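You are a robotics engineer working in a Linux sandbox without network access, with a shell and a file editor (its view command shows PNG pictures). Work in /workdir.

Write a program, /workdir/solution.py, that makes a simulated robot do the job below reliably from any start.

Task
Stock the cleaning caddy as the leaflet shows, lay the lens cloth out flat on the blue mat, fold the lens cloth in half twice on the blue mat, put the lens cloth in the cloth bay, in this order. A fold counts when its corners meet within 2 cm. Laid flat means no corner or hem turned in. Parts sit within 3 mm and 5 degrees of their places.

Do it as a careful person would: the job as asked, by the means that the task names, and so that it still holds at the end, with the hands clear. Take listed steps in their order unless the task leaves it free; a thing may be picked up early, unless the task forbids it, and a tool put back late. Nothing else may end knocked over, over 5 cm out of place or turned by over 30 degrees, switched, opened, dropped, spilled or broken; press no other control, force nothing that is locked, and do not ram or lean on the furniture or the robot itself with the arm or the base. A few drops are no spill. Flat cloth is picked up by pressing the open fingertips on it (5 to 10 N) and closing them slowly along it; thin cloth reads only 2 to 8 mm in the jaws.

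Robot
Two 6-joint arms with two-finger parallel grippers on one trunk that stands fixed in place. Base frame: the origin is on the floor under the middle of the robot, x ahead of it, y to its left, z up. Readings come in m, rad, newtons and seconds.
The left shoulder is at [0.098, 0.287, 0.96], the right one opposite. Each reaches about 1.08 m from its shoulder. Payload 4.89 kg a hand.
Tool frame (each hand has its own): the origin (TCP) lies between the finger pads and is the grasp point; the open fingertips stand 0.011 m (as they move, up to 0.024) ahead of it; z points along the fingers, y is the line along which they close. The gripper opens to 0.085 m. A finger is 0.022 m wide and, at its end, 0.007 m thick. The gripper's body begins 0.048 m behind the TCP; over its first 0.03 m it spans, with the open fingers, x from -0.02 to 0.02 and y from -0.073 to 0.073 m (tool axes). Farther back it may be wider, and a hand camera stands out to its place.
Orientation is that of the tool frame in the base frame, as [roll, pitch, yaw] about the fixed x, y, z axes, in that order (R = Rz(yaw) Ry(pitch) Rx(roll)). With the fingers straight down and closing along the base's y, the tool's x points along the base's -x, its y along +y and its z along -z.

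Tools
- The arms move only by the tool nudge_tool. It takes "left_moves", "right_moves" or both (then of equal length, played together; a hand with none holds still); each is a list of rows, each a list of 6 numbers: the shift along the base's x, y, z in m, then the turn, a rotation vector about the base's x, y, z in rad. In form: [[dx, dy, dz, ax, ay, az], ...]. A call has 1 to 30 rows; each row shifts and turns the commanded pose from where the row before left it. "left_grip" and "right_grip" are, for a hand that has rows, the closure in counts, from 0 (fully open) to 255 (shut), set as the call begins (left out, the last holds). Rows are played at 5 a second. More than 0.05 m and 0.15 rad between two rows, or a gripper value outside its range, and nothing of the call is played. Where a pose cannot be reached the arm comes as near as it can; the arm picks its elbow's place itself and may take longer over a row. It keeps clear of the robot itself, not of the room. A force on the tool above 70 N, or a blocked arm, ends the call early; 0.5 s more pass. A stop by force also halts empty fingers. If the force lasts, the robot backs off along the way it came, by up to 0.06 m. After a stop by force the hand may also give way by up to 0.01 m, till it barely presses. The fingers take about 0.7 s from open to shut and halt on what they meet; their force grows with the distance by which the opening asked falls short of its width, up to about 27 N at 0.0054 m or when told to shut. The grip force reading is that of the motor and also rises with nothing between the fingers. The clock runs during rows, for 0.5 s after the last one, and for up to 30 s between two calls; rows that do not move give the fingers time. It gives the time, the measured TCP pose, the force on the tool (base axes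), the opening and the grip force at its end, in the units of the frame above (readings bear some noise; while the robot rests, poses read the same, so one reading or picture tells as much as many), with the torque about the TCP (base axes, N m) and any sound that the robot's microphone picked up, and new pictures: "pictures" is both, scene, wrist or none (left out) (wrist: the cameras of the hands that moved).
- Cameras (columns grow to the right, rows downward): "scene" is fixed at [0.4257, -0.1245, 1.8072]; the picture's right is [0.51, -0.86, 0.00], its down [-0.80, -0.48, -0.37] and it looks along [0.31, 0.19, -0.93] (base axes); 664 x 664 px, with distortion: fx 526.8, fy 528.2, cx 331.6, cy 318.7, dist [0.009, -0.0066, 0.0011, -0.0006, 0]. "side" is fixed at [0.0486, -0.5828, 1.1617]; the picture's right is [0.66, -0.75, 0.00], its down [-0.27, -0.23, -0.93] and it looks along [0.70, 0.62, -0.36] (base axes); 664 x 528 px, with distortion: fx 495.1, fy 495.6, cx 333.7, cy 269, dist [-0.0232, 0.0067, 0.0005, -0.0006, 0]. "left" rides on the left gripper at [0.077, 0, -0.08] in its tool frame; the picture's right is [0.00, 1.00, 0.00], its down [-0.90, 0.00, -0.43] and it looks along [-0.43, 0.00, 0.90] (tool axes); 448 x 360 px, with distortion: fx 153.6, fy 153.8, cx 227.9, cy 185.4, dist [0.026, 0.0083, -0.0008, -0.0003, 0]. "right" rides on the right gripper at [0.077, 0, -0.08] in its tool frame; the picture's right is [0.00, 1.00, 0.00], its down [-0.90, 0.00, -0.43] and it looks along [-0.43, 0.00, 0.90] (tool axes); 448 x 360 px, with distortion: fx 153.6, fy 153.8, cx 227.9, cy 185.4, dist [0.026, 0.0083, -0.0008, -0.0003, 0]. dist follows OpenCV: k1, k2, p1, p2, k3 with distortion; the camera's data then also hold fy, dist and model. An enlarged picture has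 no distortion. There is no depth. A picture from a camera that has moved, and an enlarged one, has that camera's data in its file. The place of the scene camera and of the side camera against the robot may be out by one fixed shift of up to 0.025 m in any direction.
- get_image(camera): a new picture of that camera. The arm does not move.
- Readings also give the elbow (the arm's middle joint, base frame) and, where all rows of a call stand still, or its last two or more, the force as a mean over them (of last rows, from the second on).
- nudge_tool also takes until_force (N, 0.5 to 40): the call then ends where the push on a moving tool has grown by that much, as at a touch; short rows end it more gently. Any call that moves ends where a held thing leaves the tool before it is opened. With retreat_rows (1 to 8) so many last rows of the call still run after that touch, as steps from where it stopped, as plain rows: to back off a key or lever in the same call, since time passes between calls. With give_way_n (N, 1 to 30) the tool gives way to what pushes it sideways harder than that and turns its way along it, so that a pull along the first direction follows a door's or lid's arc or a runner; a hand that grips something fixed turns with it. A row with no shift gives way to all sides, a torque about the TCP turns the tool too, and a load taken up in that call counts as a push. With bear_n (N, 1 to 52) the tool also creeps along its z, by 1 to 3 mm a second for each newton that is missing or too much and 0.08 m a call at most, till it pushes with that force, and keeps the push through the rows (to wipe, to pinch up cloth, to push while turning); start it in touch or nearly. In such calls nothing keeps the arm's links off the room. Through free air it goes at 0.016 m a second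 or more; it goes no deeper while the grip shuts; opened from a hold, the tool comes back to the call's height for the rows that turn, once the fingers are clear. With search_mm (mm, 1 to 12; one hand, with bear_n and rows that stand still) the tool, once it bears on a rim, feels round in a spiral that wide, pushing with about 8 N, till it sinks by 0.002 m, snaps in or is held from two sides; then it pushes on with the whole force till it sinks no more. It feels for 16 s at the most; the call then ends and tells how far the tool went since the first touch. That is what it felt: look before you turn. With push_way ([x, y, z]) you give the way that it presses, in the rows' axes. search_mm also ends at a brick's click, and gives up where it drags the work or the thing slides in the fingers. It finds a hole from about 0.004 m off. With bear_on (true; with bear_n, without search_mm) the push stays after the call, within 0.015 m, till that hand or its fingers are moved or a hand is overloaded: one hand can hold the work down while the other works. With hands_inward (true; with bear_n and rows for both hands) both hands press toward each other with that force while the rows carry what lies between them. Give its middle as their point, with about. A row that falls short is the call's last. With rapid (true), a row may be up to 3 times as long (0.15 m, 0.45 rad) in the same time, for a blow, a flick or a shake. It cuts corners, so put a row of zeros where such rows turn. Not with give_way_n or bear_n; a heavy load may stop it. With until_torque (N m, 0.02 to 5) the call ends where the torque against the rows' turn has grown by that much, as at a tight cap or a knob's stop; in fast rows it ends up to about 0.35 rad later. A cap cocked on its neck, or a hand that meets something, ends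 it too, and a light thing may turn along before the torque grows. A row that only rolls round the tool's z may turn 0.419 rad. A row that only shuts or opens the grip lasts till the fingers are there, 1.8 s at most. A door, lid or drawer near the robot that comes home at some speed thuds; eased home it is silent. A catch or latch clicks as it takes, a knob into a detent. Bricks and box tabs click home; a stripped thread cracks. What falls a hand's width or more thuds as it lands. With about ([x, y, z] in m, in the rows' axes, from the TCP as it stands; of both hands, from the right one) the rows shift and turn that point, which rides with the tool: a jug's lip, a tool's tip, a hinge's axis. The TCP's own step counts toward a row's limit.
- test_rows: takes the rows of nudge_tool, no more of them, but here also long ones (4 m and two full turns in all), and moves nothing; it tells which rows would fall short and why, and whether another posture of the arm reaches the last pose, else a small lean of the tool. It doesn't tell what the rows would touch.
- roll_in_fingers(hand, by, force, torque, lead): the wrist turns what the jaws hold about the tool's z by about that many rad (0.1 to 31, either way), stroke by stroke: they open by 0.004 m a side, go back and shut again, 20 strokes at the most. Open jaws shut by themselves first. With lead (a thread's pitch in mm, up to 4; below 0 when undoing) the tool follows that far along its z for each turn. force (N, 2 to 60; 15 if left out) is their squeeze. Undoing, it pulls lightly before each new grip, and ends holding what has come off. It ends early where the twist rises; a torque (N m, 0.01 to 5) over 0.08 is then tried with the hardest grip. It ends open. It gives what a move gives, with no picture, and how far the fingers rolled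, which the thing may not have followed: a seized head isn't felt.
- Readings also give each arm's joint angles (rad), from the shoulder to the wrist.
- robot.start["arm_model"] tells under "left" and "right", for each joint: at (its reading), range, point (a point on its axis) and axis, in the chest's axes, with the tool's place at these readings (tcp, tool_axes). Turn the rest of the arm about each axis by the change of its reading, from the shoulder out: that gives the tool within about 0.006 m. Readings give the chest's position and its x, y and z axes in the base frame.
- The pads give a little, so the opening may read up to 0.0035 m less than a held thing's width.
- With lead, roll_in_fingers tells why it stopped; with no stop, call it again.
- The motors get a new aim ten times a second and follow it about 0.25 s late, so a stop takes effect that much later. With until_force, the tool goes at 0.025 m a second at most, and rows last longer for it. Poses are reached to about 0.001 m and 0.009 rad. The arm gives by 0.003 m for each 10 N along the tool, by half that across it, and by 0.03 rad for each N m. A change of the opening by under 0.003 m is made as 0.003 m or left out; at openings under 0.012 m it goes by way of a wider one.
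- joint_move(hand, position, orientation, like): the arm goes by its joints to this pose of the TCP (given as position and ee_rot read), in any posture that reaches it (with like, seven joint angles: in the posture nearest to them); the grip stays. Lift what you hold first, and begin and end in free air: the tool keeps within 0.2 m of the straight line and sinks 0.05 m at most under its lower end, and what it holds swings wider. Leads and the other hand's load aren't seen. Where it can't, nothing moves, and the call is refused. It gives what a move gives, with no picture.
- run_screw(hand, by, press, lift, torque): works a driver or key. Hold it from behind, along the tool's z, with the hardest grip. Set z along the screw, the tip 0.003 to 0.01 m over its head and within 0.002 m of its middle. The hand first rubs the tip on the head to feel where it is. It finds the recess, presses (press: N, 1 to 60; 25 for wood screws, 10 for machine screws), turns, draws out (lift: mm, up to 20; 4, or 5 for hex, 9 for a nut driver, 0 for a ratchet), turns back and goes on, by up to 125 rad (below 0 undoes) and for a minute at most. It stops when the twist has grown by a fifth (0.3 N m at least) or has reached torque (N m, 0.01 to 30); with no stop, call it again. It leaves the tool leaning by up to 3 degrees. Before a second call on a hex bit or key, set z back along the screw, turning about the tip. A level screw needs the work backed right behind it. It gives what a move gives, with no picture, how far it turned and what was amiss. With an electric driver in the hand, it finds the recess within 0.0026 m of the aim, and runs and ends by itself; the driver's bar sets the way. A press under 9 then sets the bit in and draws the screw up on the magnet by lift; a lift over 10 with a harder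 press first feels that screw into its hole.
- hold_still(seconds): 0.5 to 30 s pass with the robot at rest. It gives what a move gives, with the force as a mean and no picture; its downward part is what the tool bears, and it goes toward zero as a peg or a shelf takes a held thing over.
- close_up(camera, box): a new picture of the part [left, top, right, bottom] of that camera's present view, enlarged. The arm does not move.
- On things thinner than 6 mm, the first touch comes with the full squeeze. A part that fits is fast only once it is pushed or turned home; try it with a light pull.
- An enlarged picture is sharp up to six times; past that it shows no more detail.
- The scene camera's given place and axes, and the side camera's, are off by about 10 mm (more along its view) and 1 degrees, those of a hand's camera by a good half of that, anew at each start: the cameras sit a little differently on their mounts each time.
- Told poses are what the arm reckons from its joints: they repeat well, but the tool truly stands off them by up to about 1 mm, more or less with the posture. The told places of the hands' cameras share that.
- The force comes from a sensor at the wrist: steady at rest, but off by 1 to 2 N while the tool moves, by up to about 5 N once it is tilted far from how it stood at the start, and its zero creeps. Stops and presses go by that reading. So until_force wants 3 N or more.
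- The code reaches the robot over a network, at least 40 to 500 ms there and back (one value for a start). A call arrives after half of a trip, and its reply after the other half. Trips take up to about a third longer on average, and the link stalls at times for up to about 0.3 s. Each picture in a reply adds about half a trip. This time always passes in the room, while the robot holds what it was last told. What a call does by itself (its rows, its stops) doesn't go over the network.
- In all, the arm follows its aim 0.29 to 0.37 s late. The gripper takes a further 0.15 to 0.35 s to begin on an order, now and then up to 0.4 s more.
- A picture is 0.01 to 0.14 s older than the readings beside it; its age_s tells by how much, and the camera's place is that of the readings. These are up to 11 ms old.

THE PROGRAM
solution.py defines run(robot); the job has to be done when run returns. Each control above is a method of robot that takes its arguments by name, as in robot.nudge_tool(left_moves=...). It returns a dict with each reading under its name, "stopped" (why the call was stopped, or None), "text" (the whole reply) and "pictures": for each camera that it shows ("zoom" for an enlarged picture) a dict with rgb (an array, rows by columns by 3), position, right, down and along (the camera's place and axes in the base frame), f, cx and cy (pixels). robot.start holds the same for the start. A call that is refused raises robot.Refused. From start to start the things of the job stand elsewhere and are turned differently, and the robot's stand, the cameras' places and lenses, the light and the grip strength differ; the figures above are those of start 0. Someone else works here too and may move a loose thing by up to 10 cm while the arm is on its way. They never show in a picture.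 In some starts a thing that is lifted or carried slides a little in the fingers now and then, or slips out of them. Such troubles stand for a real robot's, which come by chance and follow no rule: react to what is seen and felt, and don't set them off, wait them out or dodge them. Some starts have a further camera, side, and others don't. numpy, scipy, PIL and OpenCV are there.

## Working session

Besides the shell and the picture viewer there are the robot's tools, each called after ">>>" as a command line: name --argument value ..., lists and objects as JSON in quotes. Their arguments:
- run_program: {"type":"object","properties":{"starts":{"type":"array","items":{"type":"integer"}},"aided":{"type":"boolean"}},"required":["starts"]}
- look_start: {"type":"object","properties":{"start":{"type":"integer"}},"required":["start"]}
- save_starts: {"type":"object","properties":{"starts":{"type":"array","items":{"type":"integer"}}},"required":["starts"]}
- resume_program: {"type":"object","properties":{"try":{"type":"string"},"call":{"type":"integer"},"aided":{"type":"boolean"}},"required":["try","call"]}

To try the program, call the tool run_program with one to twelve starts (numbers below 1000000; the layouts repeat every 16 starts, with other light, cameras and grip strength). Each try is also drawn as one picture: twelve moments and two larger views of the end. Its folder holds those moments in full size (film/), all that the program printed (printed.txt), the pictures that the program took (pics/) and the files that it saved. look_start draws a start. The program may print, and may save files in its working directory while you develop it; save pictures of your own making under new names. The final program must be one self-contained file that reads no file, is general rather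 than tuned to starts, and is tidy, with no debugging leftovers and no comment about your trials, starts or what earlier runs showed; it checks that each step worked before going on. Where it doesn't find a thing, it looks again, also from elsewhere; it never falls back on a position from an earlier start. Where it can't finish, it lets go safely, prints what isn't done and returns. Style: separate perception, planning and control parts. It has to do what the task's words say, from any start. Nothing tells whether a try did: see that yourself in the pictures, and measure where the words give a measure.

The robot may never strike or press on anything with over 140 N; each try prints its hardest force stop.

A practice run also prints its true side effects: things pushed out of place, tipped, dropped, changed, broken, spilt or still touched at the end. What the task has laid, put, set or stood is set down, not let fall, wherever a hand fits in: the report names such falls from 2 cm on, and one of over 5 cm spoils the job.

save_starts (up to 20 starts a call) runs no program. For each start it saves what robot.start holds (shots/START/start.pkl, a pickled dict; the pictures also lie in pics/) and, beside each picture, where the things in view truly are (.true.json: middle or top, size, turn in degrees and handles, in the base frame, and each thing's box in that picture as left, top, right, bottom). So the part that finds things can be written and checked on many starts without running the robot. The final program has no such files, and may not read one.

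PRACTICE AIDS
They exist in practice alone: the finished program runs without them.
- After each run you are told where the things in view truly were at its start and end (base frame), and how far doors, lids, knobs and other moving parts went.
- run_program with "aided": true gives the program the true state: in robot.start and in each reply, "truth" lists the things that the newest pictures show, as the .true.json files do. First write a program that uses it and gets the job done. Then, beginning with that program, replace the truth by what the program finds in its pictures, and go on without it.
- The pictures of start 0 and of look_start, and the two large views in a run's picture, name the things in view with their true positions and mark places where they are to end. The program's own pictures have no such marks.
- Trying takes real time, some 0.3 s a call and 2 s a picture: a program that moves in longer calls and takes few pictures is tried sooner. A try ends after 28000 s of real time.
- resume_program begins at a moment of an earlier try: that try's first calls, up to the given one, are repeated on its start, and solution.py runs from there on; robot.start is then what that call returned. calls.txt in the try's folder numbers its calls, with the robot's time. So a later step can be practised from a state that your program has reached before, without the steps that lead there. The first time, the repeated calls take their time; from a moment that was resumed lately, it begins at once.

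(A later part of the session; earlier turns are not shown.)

```bash
cd /workdir && ls && wc -l src/*.py dev/*.py && cat src/u_cloth.py
```

```text
build.sh
dev
gaps.py
lib.py
log.txt
m.py
mt.py
mw.py
pics
runs
shots
solution.py
src
start0
v
    15 src/a_head.py
    70 src/b_things.py
    68 src/c_geom.py
   207 src/d_view.py
    61 src/e_mat.py
   249 src/f_parts.py
    68 src/g_caddy.py
   169 src/h_cloth.py
   122 src/m_arm.py
   239 src/n_stock.py
   153 src/o_cloth.py
   105 src/s_control.py
   359 src/t_stock.py
   350 src/u_cloth.py
   313 dev/base.py
    48 dev/cb.py
    46 dev/cc.py
    45 dev/dbg.py
    19 dev/e1.py
    23 dev/e10.py
    25 dev/e11.py
     6 dev/e12.py
     6 dev/e13.py
     8 dev/e14.py
    14 dev/e15.py
    44 dev/e16.py
    23 dev/e17.py
    19 dev/e18.py
    94 dev/e19.py
    21 dev/e2.py
    53 dev/e20.py
    24 dev/e21.py
    40 dev/e22.py
    51 dev/e23.py
    24 dev/e24.py
    15 dev/e25.py
    16 dev/e26.py
    17 dev/e3.py
    18 dev/e4.py
    23 dev/e5.py
    21 dev/e6.py
    32 dev/e7.py
    17 dev/e8.py
    24 dev/e9.py
     7 dev/show1.py
    15 dev/t1.py
    17 dev/t10.py
    29 dev/t11.py
    14 dev/t12.py
    15 dev/t13.py
    14 dev/t14.py
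     7 dev/t15.py
    11 dev/t16.py
    11 dev/t17.py
    11 dev/t18.py
     8 dev/t19.py
    12 dev/t2.py
    13 dev/t20.py
    16 dev/t21.py
    15 dev/t3.py
    10 dev/t4.py
    10 dev/t5.py
    11 dev/t6.py
    23 dev/t7.py
    16 dev/t8.py
    22 dev/t9.py
    13 dev/views.py
  3684 total

# ---------------------------------------------------------------- the job: handling the cloth

def look_at_cloth(bench, layers=1):
    """The cloth as the scene camera shows it; if it does not, as a hand's camera does."""
    body, z = bench.body, bench.mat[3] + layers * CLOTH_THICKNESS
    for _ in range(2):
        rough = find_cloth(body.view("scene"), z)
        cloth = rough and find_cloth(body.view("scene", rough.middle, 0.27), z)
        if cloth:
            return cloth
    for hand in HANDS:
        cloth = None if holds(body, hand) else find_cloth(bench.look_down(hand, bench.point(-0.1, 0.3 * SIDE[hand])), z)
        if cloth and bench.on_bench(cloth.middle):
            return cloth
    raise Trouble("the lens cloth was not found")


def survey_cloth(bench, layers=1):
    bench.body.park()
    cloth = look_at_cloth(bench, layers); shot(bench,cloth)
    return cloth


def sight_corners(bench, hand, point, radius):
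    """The cloth's corners round a point, from two looks of a hand's camera."""
    body, views = bench.body, []
    point, height = at(point, bench.height + 0.01), 0.13 + 0.9 * radius
    for side in (1, -1):
        aside = side * SIDE[hand] * 0.25 * height * heading(arm_bearing(hand, point) + np.pi / 2)
        body.move({hand: [lookout(hand, point - aside, height)]}, {hand: 0.04}, rest=1)
        views.append(body.view(hand, point, radius))
    corners=find_corners(views, point[2]); cors(corners,views); return corners


def holds(body, hand):
    return 0.001 < body.opening(hand) < 0.015


def both_hold(body):
    return all(holds(body, hand) for hand in HANDS)


def come_over(body, poses, opening):
    return body.move({hand: [tips_at(hand, pose.tip + UP * 0.09, pose.yaw, pose.lean), pose.raised(0.025)]
                      for hand, pose in poses.items()}, dict.fromkeys(poses, opening), rest=1)


def pinch(body, poses, opening):
    """Press the open fingertips on the cloth and close them along it."""
    body.move({hand: [pose.raised(0.003 - tip_setback(opening))] for hand, pose in poses.items()},
              dict.fromkeys(poses, opening), step=0.02)
    body.stay(poses, 5, bear_n=7, push_way=DOWN)
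    body.stay(poses, 2, dict.fromkeys(poses, 0.0), bear_n=7, push_way=DOWN)
    log('pinch',[body.opening(hand) for hand in poses])
    return all(holds(body, hand) for hand in poses)


def pinch_span(body, cloth, span, opening):
    """Pinch the cloth with both hands, if it still lies where it was seen."""
    poses = {hand: on_fingertips(pose) for hand, pose in span.poses(level=True).items()}
    log('span',span.middle,'%.2f %.3f'%(span.angle,span.width),workable(poses),[p.lean[:2] for p in poses.values()])
    if not workable(poses) or come_over(body, poses, opening) or not cloth.unmoved(body.view("left"), span.tip("left")):
        return False
    if pinch(body, poses, opening):
        return True
    let_go(body, HANDS)
    return False


def take_corner(bench, hand, corner):
    """Close the jaws across a corner, a little lower each time, so that they catch the top layer alone."""
    body = bench.body
    depth, first, least = PAR['corner'][hand]
    pose = corner_grip(hand, corner, depth)
    if come_over(body, {hand: pose}, 0.04):
        return False
    room = 2 * pose.tip[2] - on_fingertips(pose).tip[2] - bench.floor(corner.point)
    for drop in np.arange(first, min(first + 0.008, room), 0.0012):
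        body.move({hand: [pose.raised(-drop)]}, {hand: 0.04}, step=0.015, rest=1)
        body.jaws({hand: 0.02})
        body.jaws({hand: 0.0})
        log('   squeeze',hand,'%.4f'%drop,body.tip(hand),body.opening(hand))
        if body.opening(hand) > least:
            break
        body.jaws({hand: 0.04})
    else:
        body.move({hand: [pose.raised(0.01)]}, {hand: 0.03})
        pinch(body, {hand: corner_grip(hand, corner, 0.024).raised(CLOTH_THICKNESS - room)}, 0.03)
    body.move({hand: [pose.raised(0.02)]}, step=0.015)
    return holds(body, hand)


def span_now(body):
    span = Span.between(*map(body.tip, HANDS))
    return replace(span, twists=np.array([body.pose(hand).yaw - span.angle for hand in HANDS]))


def follow(body, stops, step=0.03):
    """Take the cloth through some spans; tells whether both hands still have it."""
    poses = [span.poses() for span in spans_along(stops, step)]
    stopped = body.move({hand: [both[hand] for both in poses] for hand in HANDS}, step=1.2 * step)
    if stopped: log('follow',stopped[:60])
    return not stopped and both_hold(body)


def draw_taut(body, span, most):
    """Part the hands till the cloth pulls at them; gives the span a little short of that."""
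    count = int(min(30, (most - span.width) / 0.003))
    if count > 0:
        body.shift({hand: span.outward(hand) * 0.0015 * count for hand in HANDS}, count, until_force=4)
    log('taut %.3f'%span_now(body).width,[body.opening(h) for h in HANDS]); cl('hang')
    return replace(span, width=span_now(body).width - 0.006)


def hang(body, span, length, angle):
    """Lift the pinched cloth till it hangs free and taut, with the hands' line turned to an angle; None if that fails."""
    now = span_now(body)
    span = replace(now, width=now.width - 0.003, splay=span.splay)
    top = replace(span.shifted(UP * (length + 0.03)), angle=angle)
    if follow(body, [span, span.shifted(UP * (length + 0.02)), top], 0.025):
        return draw_taut(body, top, span.width + 0.025)
    return None


def lay_down(body, top, end, direction, length, height, drag=0.0):
    """From where the cloth hangs, draw it over the mat to the span's end place."""
    way = [replace(end.shifted(shift), tilt=share * end.tilt) for shift, share in trail(direction, length, height, drag)]
    if not both_hold(body) or not follow(body, [top, *way[:-1]]):
        return False
    body.move({hand: [on_fingertips(pose)] for hand, pose in way[-1].poses().items()}, step=0.01)
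    return True


def let_go(body, hands, away=np.zeros(3), opening=0.035):
    body.stay(hands, 2, dict.fromkeys(hands, opening))
    poses = {hand: body.pose(hand) for hand in hands}
    body.move({hand: [pose.shifted(away * 0.015 + UP * 0.025), tips_at(hand, pose.tip + UP * 0.09, pose.yaw, pose.lean)]
               for hand, pose in poses.items()}, step=0.025)


def trail_out(bench, hand):
    """Let the cloth hang from one hand and draw it out over the mat to the left, still holding it."""
    body, end = bench.body, bench.point(-0.07, 0.25 + 0.05 * SIDE[hand])
    body.park([other for other in HANDS if other != hand])
    now = body.pose(hand)
    yaw = -SIDE[hand] * np.pi / 2
    way = [tips_at(hand, end + shift, yaw, leaning(SIDE[hand] * LEFT, 0.8 * share)) for shift, share in trail(LEFT, 0.41, 0.02)]
    body.move({hand: [tips_at(hand, at(now.tip, way[0].tip[2]), now.yaw), way[0]]}, step=0.035, rest=4)
    body.move({hand: way[1:]}, step=0.03)


def put_cloth_down(bench):
    """Lay whatever still hangs from the hands on the mat, and let go."""
    body = bench.body
    if both_hold(body):
        span = span_now(body)
        low = replace(span, middle=bench.point(-0.05, 0, 0.025), angle=np.pi / 2)
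        follow(body, [span, span.shifted(UP * 0.05), replace(low, middle=at(low.middle, span.middle[2] + 0.05)), low])
    held = [hand for hand in HANDS if holds(body, hand)]
    if len(held) == 1:
        trail_out(bench, *held)
    if held:
        let_go(body, held)


# ---------------------------------------------------------------- the job: laying the cloth flat

def take_first_corner(bench, point, radius, rank):
    """The left hand takes the corner round a point that ranks highest; gives it, or None."""
    rough = max(sight_corners(bench, "left", point, radius), key=rank, default=None)
    close = rough and [corner for corner in sight_corners(bench, "left", rough.point, 0.05) if norm(corner.point - rough.point) < 0.015]
    if not close:
        return None
    corner = replace(rough, point=at(close[0].point, (close[0].point[2] + rough.point[2]) / 2), inward=close[0].inward)
    return corner if take_corner(bench, "left", corner) else None


def turn_back(body, corner):
    """Draw the flap that the left hand holds back over its fold, which bares the next corner."""
    now = body.pose("left")
    start, way = at(now.tip, corner.point[2]), corner.unfolded
    body.move({"left": [tips_at("left", start + way * share + UP * height, now.yaw, leaning(way, lean))
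                        for share, height, lean in ((0.4, 0.06, 0.35), (0.8, 0.04, 0.7), (1.15, 0.012, 0.9))]}, step=0.02)


def take_next_corner(bench, cloth, distance, notch):
    """The right hand takes the corner about that far from the left hand, with at least that notch; gives it, or None."""
    held = bench.body.tip("left")

    def best(corners):
        corners = [corner for corner in corners if abs(norm(corner.point - held) - distance) < 0.035 and corner.notch >= notch]
        return max(corners, key=lambda corner: min(corner.notch, 1) - corner.angle - 10 * abs(norm(corner.point - held) - distance), default=None)

    cors([cloth.corner(index) for index in cloth.tips],None)
    rough = best(map(cloth.corner, cloth.tips))
    corner = rough and (best(sight_corners(bench, "right", rough.point, 0.07)) or best(sight_corners(bench, "right", rough.point, 0.1)))
    return corner if corner and take_corner(bench, "right", corner) else None


def lay_by_corners(bench, corners):
    """Lift the cloth by the two corners in the hands, untwisting it, and lay it on the mat from the near edge on."""
    body, span = bench.body, span_now(bench.body)
    yaws = np.array([body.pose(hand).yaw + corner_turn(hand, corner) for hand, corner in zip(HANDS, corners)])
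    top = Span(bench.point(-0.12, 0, CLOTH + 0.033), np.pi / 2, 0.255, yaws - np.pi / 2)
    if follow(body, [span, replace(span.shifted(UP * 0.08), width=min(span.width, top.width)), top]):
        top = draw_taut(body, top, CLOTH)
        if lay_down(body, top, replace(top, middle=bench.point(0.128, 0, CLOTH_THICKNESS)), AHEAD, 0.29, 0.004):
            let_go(body, HANDS, AHEAD)


def open_heap(bench, cloth):
    """Get two neighbouring corners of a heap into the hands and lay the cloth out by them."""
    body, second = bench.body, None
    first = take_first_corner(bench, cloth.middle, 0.19, lambda corner: min(corner.notch, 1) + 50 * corner.point[2])
    if first and first.turned and norm(first.unfolded) < 0.2 and not PAR.pop('skip',0):
        turn_back(body, first)
        second = holds(body, "left") and take_next_corner(bench, look_at_cloth(bench), 0.22, 0.45)
    for _ in range(4):
        if second or not holds(body, "left"):
            break
        trail_out(bench, "left")
        cloth = look_at_cloth(bench); shot(bench,cloth)
        tail = max(cloth.outline, key=lambda point: norm(point - body.tip("left")))
        log('tail',tail,norm(tail - body.tip("left")))
        if norm(tail - body.tip("left")) > 0.375:
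            first = replace(first, inward=-np.pi / 2, notch=0.0)
            second = take_next_corner(bench, cloth, 0.275, -np.inf)
        else:
            let_go(body, ["left"], LEFT)
            first = take_first_corner(bench, tail, 0.07, lambda corner: -norm(corner.point - tail))
    if second and both_hold(body):
        lay_by_corners(bench, (first, second))


def lay_again(bench, cloth):
    """Take a cloth that lies nearly flat by one hem and lay it anew, from the far edge on."""
    body, span = bench.body, hem_span(cloth)
    top = pinch_span(body, cloth, span, 0.045) and hang(body, span, 0.29, np.pi / 2)
    if top and lay_down(body, top, replace(top, middle=bench.point(-0.125, 0, CLOTH_THICKNESS), tilt=-0.8), -AHEAD, 0.28, 0.004):
        let_go(body, HANDS, -AHEAD, 0.03)


def on_mat(bench, cloth):
    return abs(local(cloth.outline, bench.mat)[:, :2]).max() < MAT / 2 + 0.002


def lay_flat(bench):
    for _ in range(7):
        cloth = survey_cloth(bench)
        if cloth.flat and on_mat(bench, cloth) and not PAR.pop('again',0):
            return cloth
        (lay_again if cloth.spread > 0.7 else open_heap)(bench, cloth)
        put_cloth_down(bench)
    raise Trouble("the lens cloth does not lie flat")


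# ---------------------------------------------------------------- the job: folding the cloth and putting it away

def fold_once(bench, cloth, hems):
    """Lift the cloth by its middle line and lay it down doubled, with the open hems toward the left (1) or the right (-1)."""
    body, span, way = bench.body, first_crease(cloth), -hems * LEFT
    top = pinch_span(body, cloth, span, PAR['w1']) and hang(body, span, 0.13, np.pi - 0.06)
    end = top and replace(top, middle=bench.point(-0.02, -0.05 - 0.09 * hems, CLOTH_THICKNESS), tilt=-hems * PAR['t1'])
    if top and lay_down(body, top, end, way, 0.13, 0.012, PAR['drag1']):
        let_go(body, HANDS, way)


def fold_again(bench, cloth, hems):
    """The same across the first fold; the cloth ends on the mat's left half with its new crease toward the robot."""
    body, span = bench.body, second_crease(cloth, hems)
    top = pinch_span(body, cloth, span, PAR['w2']) and hang(body, span, 0.13, np.pi / 2)
    end = top and replace(top, middle=bench.point(-0.13, 0.085, CLOTH_THICKNESS), tilt=-PAR['t2'])
    if top and lay_down(body, top, end, -AHEAD, 0.13, 0.014, PAR['drag2']):
        let_go(body, HANDS, -AHEAD)


def fold_twice(bench):
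    """Lay the cloth flat and fold it. A fold that did not get going is tried again; after a bad one it is laid flat anew."""
    for _ in range(3):
        cloth = lay_flat(bench)
        hems = 1 if cloth.bulge(-AHEAD) > cloth.bulge(AHEAD) else -1
        for _ in range(5):
            if cloth.flat:
                fold_once(bench, cloth, hems)
            elif cloth.folded(1) and on_mat(bench, cloth):
                fold_again(bench, cloth, hems)
            else:
                break
            put_cloth_down(bench)
            cloth = survey_cloth(bench)
        if cloth.folded(2) and on_mat(bench, cloth):
            return
    raise Trouble("the lens cloth is not folded twice")


def scoop_up(bench, cloth):
    """Take both ends of the last crease from the side and lift the folded cloth till it hangs; gives the span, or None."""
    body, opening = bench.body, PAR['w3']
    span = crease_scoop(cloth, bench.mat[3], opening)
    before = span.shifted(-span.ahead * 0.035).poses()
    if come_over(body, before, opening) or not cloth.unmoved(body.view("left"), span.tip("left")):
        return None
    body.move({hand: [before[hand], pose] for hand, pose in span.poses().items()}, step=0.01, rest=1)
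    body.jaws(dict.fromkeys(HANDS, opening / 2))
    body.jaws(dict.fromkeys(HANDS, 0.0))
    log('scooped',[body.opening(h) for h in HANDS])
    if not both_hold(body):
        let_go(body, HANDS, -AHEAD)
        return None
    span = replace(span_now(body), tilt=span.tilt)
    top = replace(span, middle=at(span.middle + span.ahead * 0.11, bench.mat[3] + 0.2), tilt=0.0)
    way = [span, replace(span.shifted(span.ahead * 0.03 + UP * 0.06), tilt=span.tilt / 2), top]
    return top if follow(body, way, 0.025) else None


def lay_in_bay(bench, top):
    """Lower the hanging cloth's hems into the bay at the wells' side and lay it toward the far wall."""
    body, caddy = bench.body, bench.caddy
    way = unit(caddy.point(0, -1) - caddy.point(0, 0))
    floor = caddy.point(0, BAY_MIDDLE, CADDY_HEIGHT - BAY_FLOOR - CLOTH_THICKNESS)
    end = replace(top, middle=floor + way * PAR['end3'], angle=bearing(way) % (2 * np.pi) - np.pi / 2, tilt=-PAR['t3'])
    over = replace(end, middle=at(floor - way * 0.05, top.middle[2]), tilt=0.0)
    inside = replace(over, middle=at(over.middle, floor[2] + 0.16))
    if follow(body, [top, over, inside], 0.025) and lay_down(body, inside, end, way, 0.13, 0.014):
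        log('bay',[body.force(h) for h in HANDS])
        let_go(body, HANDS, opening=0.028)


def in_bay(caddy, cloth):
    beyond = abs(local(cloth.outline, caddy.pose)[:, :2] - [0, BAY_MIDDLE]) - np.array(BAY) / 2
    log('beyond',beyond.max(0))
    return beyond.max() < 0.008


def put_away(bench):
    """Draw the caddy beside the folded cloth, where both hands reach its bay, and lay the cloth in."""
    body = bench.body
    bench.look_for_caddy()
    move_caddy(body, bench, np.array([*bench.point(-0.045, -0.13)[:2], bench.mat[2] - np.pi / 2]), 0.02)
    for _ in range(3):
        cloth = survey_cloth(bench, 3)
        bench.look_for_caddy()
        if in_bay(bench.caddy, cloth):
            return
        top = cloth.folded(2) and caddy_gap(bench.caddy.pose, cloth.outline) > 0 and scoop_up(bench, cloth)
        if top:
            lay_in_bay(bench, top)
        put_cloth_down(bench)
    raise Trouble("the lens cloth is not in its bay")
```

```bash
cd /workdir && cat src/o_cloth.py && cat dev/e26.py dev/cb.py dev/dbg.py
```

```text
# ---------------------------------------------------------------- planning: hands on the cloth

@dataclass
class Span:
    """The line between the two hands' fingertips, and how the hands stand to it."""
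    middle: np.ndarray
    angle: float        # of the way from the right hand to the left
    width: float
    twists: np.ndarray = field(default_factory=lambda: np.array([-np.pi, 0.0]))     # the hands' yaws, less the angle
    tilt: float = 0.0   # of both hands, toward `ahead`
    splay: np.ndarray = field(default_factory=lambda: np.zeros(2))      # the least that each hand leans outward

    @classmethod
    def between(cls, left, right):
        return cls((left + right) / 2, np.pi / 2 + wrap(bearing(left - right) - np.pi / 2), norm(left - right))

    @property
    def ahead(self):
        return heading(self.angle - np.pi / 2)

    def outward(self, hand):
        return SIDE[hand] * heading(self.angle)

    def tip(self, hand):
        return self.middle + self.outward(hand) * self.width / 2

    def shifted(self, shift):
        return replace(self, middle=self.middle + shift)

    def toward(self, other, share):
        return Span(*(a + share * (b - a) for a, b in zip(vars(self).values(), vars(other).values())))

    def poses(self, level=False):
        """Both hands' poses, leant apart as far as keeps the arms clear of each other."""
        for spread in np.arange(0, 0.61, 0.04):
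            poses = {hand: unwound(hand, tips_at(hand, self.tip(hand), self.angle + twist,
                                                 leaning(self.outward(hand), max(spread, splay)) + leaning(self.ahead, self.tilt), level))
                     for hand, twist, splay in zip(HANDS, self.twists, self.splay)}
            if arms_apart(poses) > 0.005:
                break
        return poses


def unwound(hand, pose):
    return replace(pose, yaw=pose.yaw - 1.01 * overwound(hand, pose))


def spans_along(stops, step=0.03):
    """Spans at small steps from each stop to the next."""
    return [a.toward(b, share) for a, b in zip(stops, stops[1:])
            for share in np.linspace(0, 1, int(max(norm(b.middle - a.middle) / step, abs(b.angle - a.angle) / 0.12)) + 2)[1:]]


def on_fingertips(pose):
    """The pose raised so far that the fingertips' lower edge, not their middle, is at its place."""
    return pose.raised(abs(pose.axes[2, :2]) @ [FINGER / 2, 0.007])


def workable(poses):
    return all(in_reach(hand, pose) for hand, pose in poses.items()) and arms_apart(poses) > -0.005


def lookout(hand, point, height):
    """The pose that has the hand's camera about that high over a point, on the far side of the fingers."""
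    yaw = arm_bearing(hand, point) - SIDE[hand] * 2.6
    return unwound(hand, tips_at(hand, point + UP * (height - 0.1) + heading(yaw) * 0.077, yaw))


def corner_turn(hand, corner):
    """How far a hand has to turn a corner so that the cloth trails flat behind hands that go away from the robot."""
    short = wrap(bearing([-1, -SIDE[hand]]) - corner.inward)
    if not corner.turned:
        return short
    flap = wrap(corner.inward + corner.side * np.pi / 4 + np.pi)
    return -2 * flap + wrap(short + 2 * flap)


def corner_grip(hand, corner, depth):
    """The pose in which the jaws close across a corner, up to a depth, with room in the wrist's range to turn it after."""
    inward, winding = heading(corner.inward), corner_turn(hand, corner)
    poses = [tips_at(hand, corner.point + inward * 0.012, usable_yaw(hand, corner.point, corner.inward + half), level=True)
             for half in (0, np.pi)]
    pose = min(poses, key=lambda pose: 9 * (not in_reach(hand, pose)) + abs(pose.yaw + SIDE[hand] * 1.2)
               + 9 * abs(overwound(hand, replace(pose, yaw=pose.yaw + winding))))
    for _ in range(3):
        edge = pose.axes[:, 0] * np.sign(pose.axes[:, 0] @ inward) * FINGER / 2
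        pose = tips_at(hand, corner.point + inward * depth - edge + UP * min(edge[2], 0), pose.yaw, level=True)
    return pose


def trail(direction, length, height, drag=0.0):
    """The way that lays down what hangs by that length: shifts from its end, each with the share of the hand's last tilt."""
    return [(UP * up - direction * back, share) for back, up, share in
            ((length + 0.02 + drag, length + 0.03, 0), (length + 0.01 + 0.8 * drag, length, 0), (length, length - 0.03, 0),
             (0.045, 0.037, 1), (0.005, height + 0.01, 1), (0, height, 1))]


def side_axes(side):
    """The directions along a side of the cloth, counter-clockwise, and across it into the cloth."""
    along = unit(side[-len(side) // 6] - side[len(side) // 6])
    return along, np.cross(UP, along)


def hem_span(cloth):
    """Where to take a cloth that lies nearly flat: at both ends of its best hem within reach."""
    spans = []
    for direction in (-AHEAD, LEFT, -LEFT):
        side = cloth.side(direction)
        along, inward = side_axes(side)
        ends = [cloth.edge(end + way * 0.03 + inward * 0.02, -way) + way * 0.014 for end, way in ((side[0], along), (side[-1], -along))]
        span = Span.between(*(cloth.edge(end, -inward) + inward * 0.008 for end in ends))
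        folds = sum((norm(cloth.folds - end) < 0.04).sum() for end in ends)
        spans.append((span.width - 0.0002 * folds - 0.02 * abs(direction[1]) - (not workable(span.poses(level=True))), span))
    return max(spans, key=lambda scored: scored[0])[1]


def first_crease(cloth):
    """Where to pinch the flat cloth for its first fold: just inside the middles of the two side hems."""
    tips = []
    for hand in HANDS:
        side = cloth.side(SIDE[hand] * LEFT)
        near, far = sorted((side[0], side[-1]), key=lambda end: end[0])
        inward = np.cross(UP, unit(side[-1] - side[0]))
        middle = near + unit(far - near) * (max(norm(far - near) / 2, 0.147) + PAR['bias'][hand])
        tips.append(cloth.edge(middle + inward * 0.03, -inward) + inward * 0.016)
    return Span.between(*tips)


def second_crease(cloth, hems):
    """Where to pinch for the second fold, with the open hems toward the left (1) or the right (-1).

    The hand at the hems leans outward and bears on the strip of the lower layer that stands out, so that it takes both layers.
    """
    opened, creased = cloth.side(hems * LEFT), cloth.side(-hems * LEFT)
    outward = np.cross(unit(0.7 * (opened[-1] - opened[0]) + 0.3 * (creased[0] - creased[-1])), UP)
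    middle = (opened[0] + opened[-1]) / 2 + AHEAD * PAR['shift2']
    outward = about_z(hems * PAR['skew2']) @ outward
    hem, crease = cloth.edge(middle, outward), cloth.edge(middle, -outward)
    inset = np.clip(norm(hem - crease) - 0.145, 0.003, 0.009)
    log('   inset %.4f'%inset,'outward',outward)
    tips = hem - outward * (inset + FINGER / 2), crease + outward * PAR['far_in']
    return replace(Span.between(*tips[::hems]), splay=np.array([0.35, PAR['splay_o']])[::hems])


def crease_scoop(cloth, floor, opening):
    """The span in which the hands, leant toward the robot, have both ends of the last crease between their fingers."""
    side, tilt = cloth.side(-AHEAD), PAR['th']
    along, inward = side_axes(side)
    middle = cloth.edge(side.mean(axis=0), -inward) + inward * 0.02
    ends = [cloth.edge(cloth.edge(middle, way) - way * 0.016, -inward) for way in (-along, along)]
    height = floor + (opening / 2 + 0.007) * np.sin(tilt) + 0.0005
    return replace(Span.between(*(at(end + inward * (PAR['ins'] + opening / 2 * np.cos(tilt)), height) for end in ends)), tilt=-tilt)
BASE=dict(corner={'left':(0.019,0.003,0.0016),'right':(0.012,0.006,0.001)},bias={'left':0.005,'right':0.002},w1=0.05,t1=0.0,drag1=0.04,
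  shift2=0.0,skew2=0.0,far_in=0.016,splay_o=0.0,w2=0.04,t2=0.4,drag2=0.02,th=0.8,ins=0.02,w3=0.035,end3=0.055,t3=0.3)
VAR={14:dict(),30:dict(t1=0.6,far_in=0.011),46:dict(w1=0.04,splay_o=0.3,far_in=0.013,t2=0.7),62:dict(w1=0.035,t1=0.6,w2=0.032,drag2=0.05),
     1:dict(drag1=0.0,w2=0.032,splay_o=0.3,far_in=0.013),17:dict(t1=0.6,drag1=0.07,far_in=0.011,t2=0.7,t3=0),2:dict(w1=0.04,drag2=0.05,t2=0,th=0.6),18:dict(w1=0.035,t1=0.3,w2=0.035,far_in=0.011,splay_o=0.3,th=0.95,w3=0.03),
     12:dict(again=1,w1=0.04),28:dict(again=1,t1=0.6),11:dict(skip=1),5:dict(skip=1,w1=0.04)}
def run(robot):
    b,bench,n=setup(robot); PAR.update(BASE); PAR.update(VAR[n]); log(VAR[n])
    try:
        bench.measure(); bench.look_for_caddy()
        move_caddy(b, bench, np.array([*bench.point(-0.04, -0.4)[:2], bench.mat[2] - np.pi / 2]), 0.025)
        def limit(v):
            if CLOCK[0]>420: raise Trouble('time')
        Spy.limit=staticmethod(limit)
        fold_twice(bench); put_away(bench)
    except Trouble as e: log('TROUBLE',e)
    finally: dump(bench)
def level(bench): return bench.mat[3]+CLOTH_THICKNESS
NS=[0]
def look(b,bench,tag,z=None,M=None):
    b.park(); z=z or level(bench)
    c=find_cloth(b.view('scene'),z); v=b.view('scene',c.middle,0.26); c=find_cloth(v,z); cl(tag)
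    K=c.outline[c.corners]; T=own()
    log('   spread %.3f'%c.spread,'chords',np.array([norm(s[0]-s[-1]) for s in c.sides]),'rect',np.round(cv2.minAreaRect(c.outline[:,:2].astype(np.float32))[1],3),'folds',len(c.folds),'gaps',np.round([norm(T[i]-T[j])*1000 for i,j in ((0,3),(1,2),(0,1),(2,3),(0,2),(1,3))]),'err',np.array([norm((T-k)[:,:2]).min() for k in K])*1000)
    M=bench.point(0,0) if M is None else M; im=topview(v,M,0.25).copy()
    for k in T: cv2.circle(im,(int((M[1]+.25-k[1])*1000),int((M[0]+.25-k[0])*1000)),4,(255,0,0),1)
    NS[0]+=1; cv2.imwrite('t%d%s.png'%(NS[0],tag),im[:,:,::-1]); return c
def rise(b,d=np.zeros(3)): b.move({h:[b.pose(h).shifted(d*0.01+UP*0.03),tips_at(h,b.tip(h)+UP*0.09,b.pose(h).yaw,b.pose(h).lean)] for h in HANDS},step=0.02)
def spots(c,side,inside,aside):
    out=[]
    for k,e in ((side[0],unit(side[-1]-side[0])),(side[-1],unit(side[0]-side[-1]))):
        n=np.cross(UP,unit(side[-1]-side[0]))
        p=c.edge(k+e*0.03+n*max(inside,0.02),-e)+e*aside
        out.append(c.edge(p,-n)+n*inside)
    return out
def side_toward(c,d): return max(c.sides,key=lambda s:s.mean(0)@d)
def wpic(b,h,tag,r=0.05):
    NS[0]+=1; save('w%d%s'%(NS[0],tag),b.view(h,b.tip(h),r))
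def peek(b,tag,P,rad=0.25,z=0.745):
    v=b.view('scene',at(P,z),rad*1.1); cl(tag); im=topview(v,P,rad,z).copy()
    for j,k in enumerate(own()): cv2.putText(im,'ABCD'[j],(int((P[1]+rad-k[1])*250/rad)-4,int((P[0]+rad-k[0])*250/rad)+4),0,0.4,(255,0,0),1)
    NS[0]+=1; cv2.imwrite('t%d%s.png'%(NS[0],tag),im[:,:,::-1]); return v
def setup(robot,clear=True,caddy=False):
    robot=Spy(robot); b=Body(robot); bench=Bench(b); M=TRUTH['blue mat']['top']; bench.mat=np.array([M[0],M[1],0,M[2]])
    b.move({'right':[parked('right')],'left':[Pose(np.array([0.55,0.45,1.0]),0.0)]},step=0.14,rapid=True); b.view('scene')
    if clear:
        ps=[TRUTH[k.name] for k in KINDS if k.name in TRUTH and TRUTH[k.name]['centre'][1]<own()[0][1]+0.07]
        for t in sorted(ps,key=lambda t:t['centre'][0]):
            P=np.array(t['centre']); P[2]-=0.024*('blower' in t['name']); y=wrap(np.radians(t['yaw'])+np.pi/2,np.pi/2) if 'tissue' in t['name'] else 0.0
            p=tips_at('left',at(P,P[2]+0.003),y); b.move({'left':[p.raised(0.12),p.raised(0.1),p]},{'left':0.065},step=0.12,spin=0.4,rapid=True); b.jaws({'left':0})
            b.move({'left':[p.raised(0.13),Pose(np.array([0.48,P[1]+0.05,0.93]),y)]},step=0.14,rapid=True); b.jaws({'left':0.065})
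    return b,bench,int(os.getcwd().split('start')[-1])
PAR={}
def cors(cs,views):
    T=own(); log('[%d %.0f] corners'%(CLOCK[1],CLOCK[0]))
    for c in cs:
        j=norm(T-c.point).argmin(); log('    ',c.point,'in %.0f ang %.0f notch %.2f side %d'%(np.degrees(c.inward),np.degrees(c.angle),c.notch,c.side),c.unfolded[:2],'ABCD'[j],np.round((c.point-T[j])*1000,1) if norm(c.point-T[j])<0.02 else '')

def shot(bench,c):
    v=VIEWS[-1][2]; T=own(); NS[0]+=1
    tag='r1' if c.spread>0.7 else 'f1' if c.folded(1) else ('f2' if bench.caddy is None or caddy_gap(bench.caddy.pose,c.middle[None])>0 else 're') if c.folded(2) else 'x'
    cl(tag); log('   spread %.3f'%c.spread,'chords',np.array([norm(s[0]-s[-1]) for s in c.sides]),'size',c.size,'folds',len(c.folds),'gaps',np.round([norm(T[i]-T[j])*1000 for i,j in ((0,3),(1,2),(0,1),(2,3),(0,2),(1,3))]),'bulge %.3f %.3f'%(c.bulge(-AHEAD),c.bulge(AHEAD)))
    M=c.middle; r=0.24 if c.size[1]>0.2 else 0.13; im=topview(v,M,r).copy()
    for j,k in enumerate(T): cv2.circle(im,(int((M[1]+r-k[1])*250/r),int((M[0]+r-k[0])*250/r)),4,((255,0,0),(0,160,0),(0,0,0),(255,0,255))[j],1)
    cv2.imwrite('t%d%s.png'%(NS[0],tag),im[:,:,::-1])

import builtins, os, pickle, time
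np.set_printoptions(precision=4, suppress=True, linewidth=170)
_log=open('log.txt','w')
def log(*a): builtins.print(*a,file=_log,flush=True)
def variant(): return int(os.getcwd().split('start')[-1].split('_')[0])//16
TRUTH={}; CLOCK=[0,0]
class Spy:
    def __init__(s,r): s._r=r; s.start=r.start; s.Refused=r.Refused; s._n(r.start)
    limit=staticmethod(lambda x:0)
    def _n(s,x):
        for t in x.get('truth') or []: TRUTH[t['name']]=t
        if 'clock' in x: CLOCK[0]=x['clock']
        if x.get('stopped') and 'as much as was asked' not in x['stopped']: log('   [%d %.0f] stopped:'%(CLOCK[1],CLOCK[0]),x['stopped'][:100])
        s.limit(x)
        s.text=x.get('text','')
        if 'short' in s.text and not x.get('stopped'): log('   [%d] text:'%CLOCK[1],s.text[:400].replace('\n',' '))
        return x
    def __getattr__(s,n):
        f=getattr(s._r,n)
        def g(**k): CLOCK[1]+=1; return s._n(f(**k))
        return g
def own(): return np.array(TRUTH['lens cloth']['own_corners'])
def cl(tag=''):
    t=TRUTH['lens cloth']; log('[%d %.0f]'%(CLOCK[1],CLOCK[0]),tag,'cloth',t['own_corners'],t.get('lies_open'),t.get('top_z'))
def save(name,v): cv2.imwrite(name+'.png',v.rgb[:,:,::-1].astype(np.uint8))
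def topview(v,P,rad,z=0.744,n=500):
    a=np.linspace(rad,-rad,n); X,Y=np.meshgrid(P[0]+a,P[1]+a,indexing='ij')
    return v.sample(v.pixel(np.stack([X,Y,X*0+z],-1))).astype(np.uint8)
def top(b,name,P,rad=0.25):
    v=b.view('scene',P,rad*1.2); cl(name); cv2.imwrite(name+'.png',topview(v,P,rad)[:,:,::-1])
def wz(b,name,h='left'): save(name,b.view(h,b.tip(h),0.05))
def err(p,tag):
    t=TRUTH[p.kind.name]; log('[%d %.0f]'%(CLOCK[1],CLOCK[0]),tag,p.kind.name,'%.2f'%p.score,np.round((p.foot+p.axes[:,2]*p.kind.height/2-t['centre'])*1000,1),'tilt',t['tilt'])
def cad(b,tag,goal=None):
    t=TRUTH['cleaning caddy']; c=b.caddy
    log('[%d %.0f]'%(CLOCK[1],CLOCK[0]),tag,'caddy %.2f'%c.score,c.pose,'top %.4f'%c.top,'err',np.round((c.pose[:2]-t['centre'][:2])*1000,1),round(np.degrees(c.pose[2])-t['yaw'],1),goal)
VIEWS=[]
_view=Body.view
def _v(self,camera,*a):
    v=_view(self,camera,*a); VIEWS.append((CLOCK[1],camera,v,dict(TRUTH))); return v
Body.view=_v
def dump(bench=None):
    out=[dict(call=c,camera=k,rgb=v.rgb.astype(np.uint8),position=v.told_place,right=v.told_axes[:,0],down=v.told_axes[:,1],along=v.told_axes[:,2],f=v.focal[0],fy=v.focal[1],cx=v.centre[0]+.5,cy=v.centre[1]+.5,dist=v.dist,mount=v.mount,hand=v.hand and (v.hand.position,v.hand.axes,v.hand.opening),truth=t) for c,k,v,t in VIEWS]
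    pickle.dump(dict(views=out,mat=bench and bench.mat),open('views.pkl','wb'))
```

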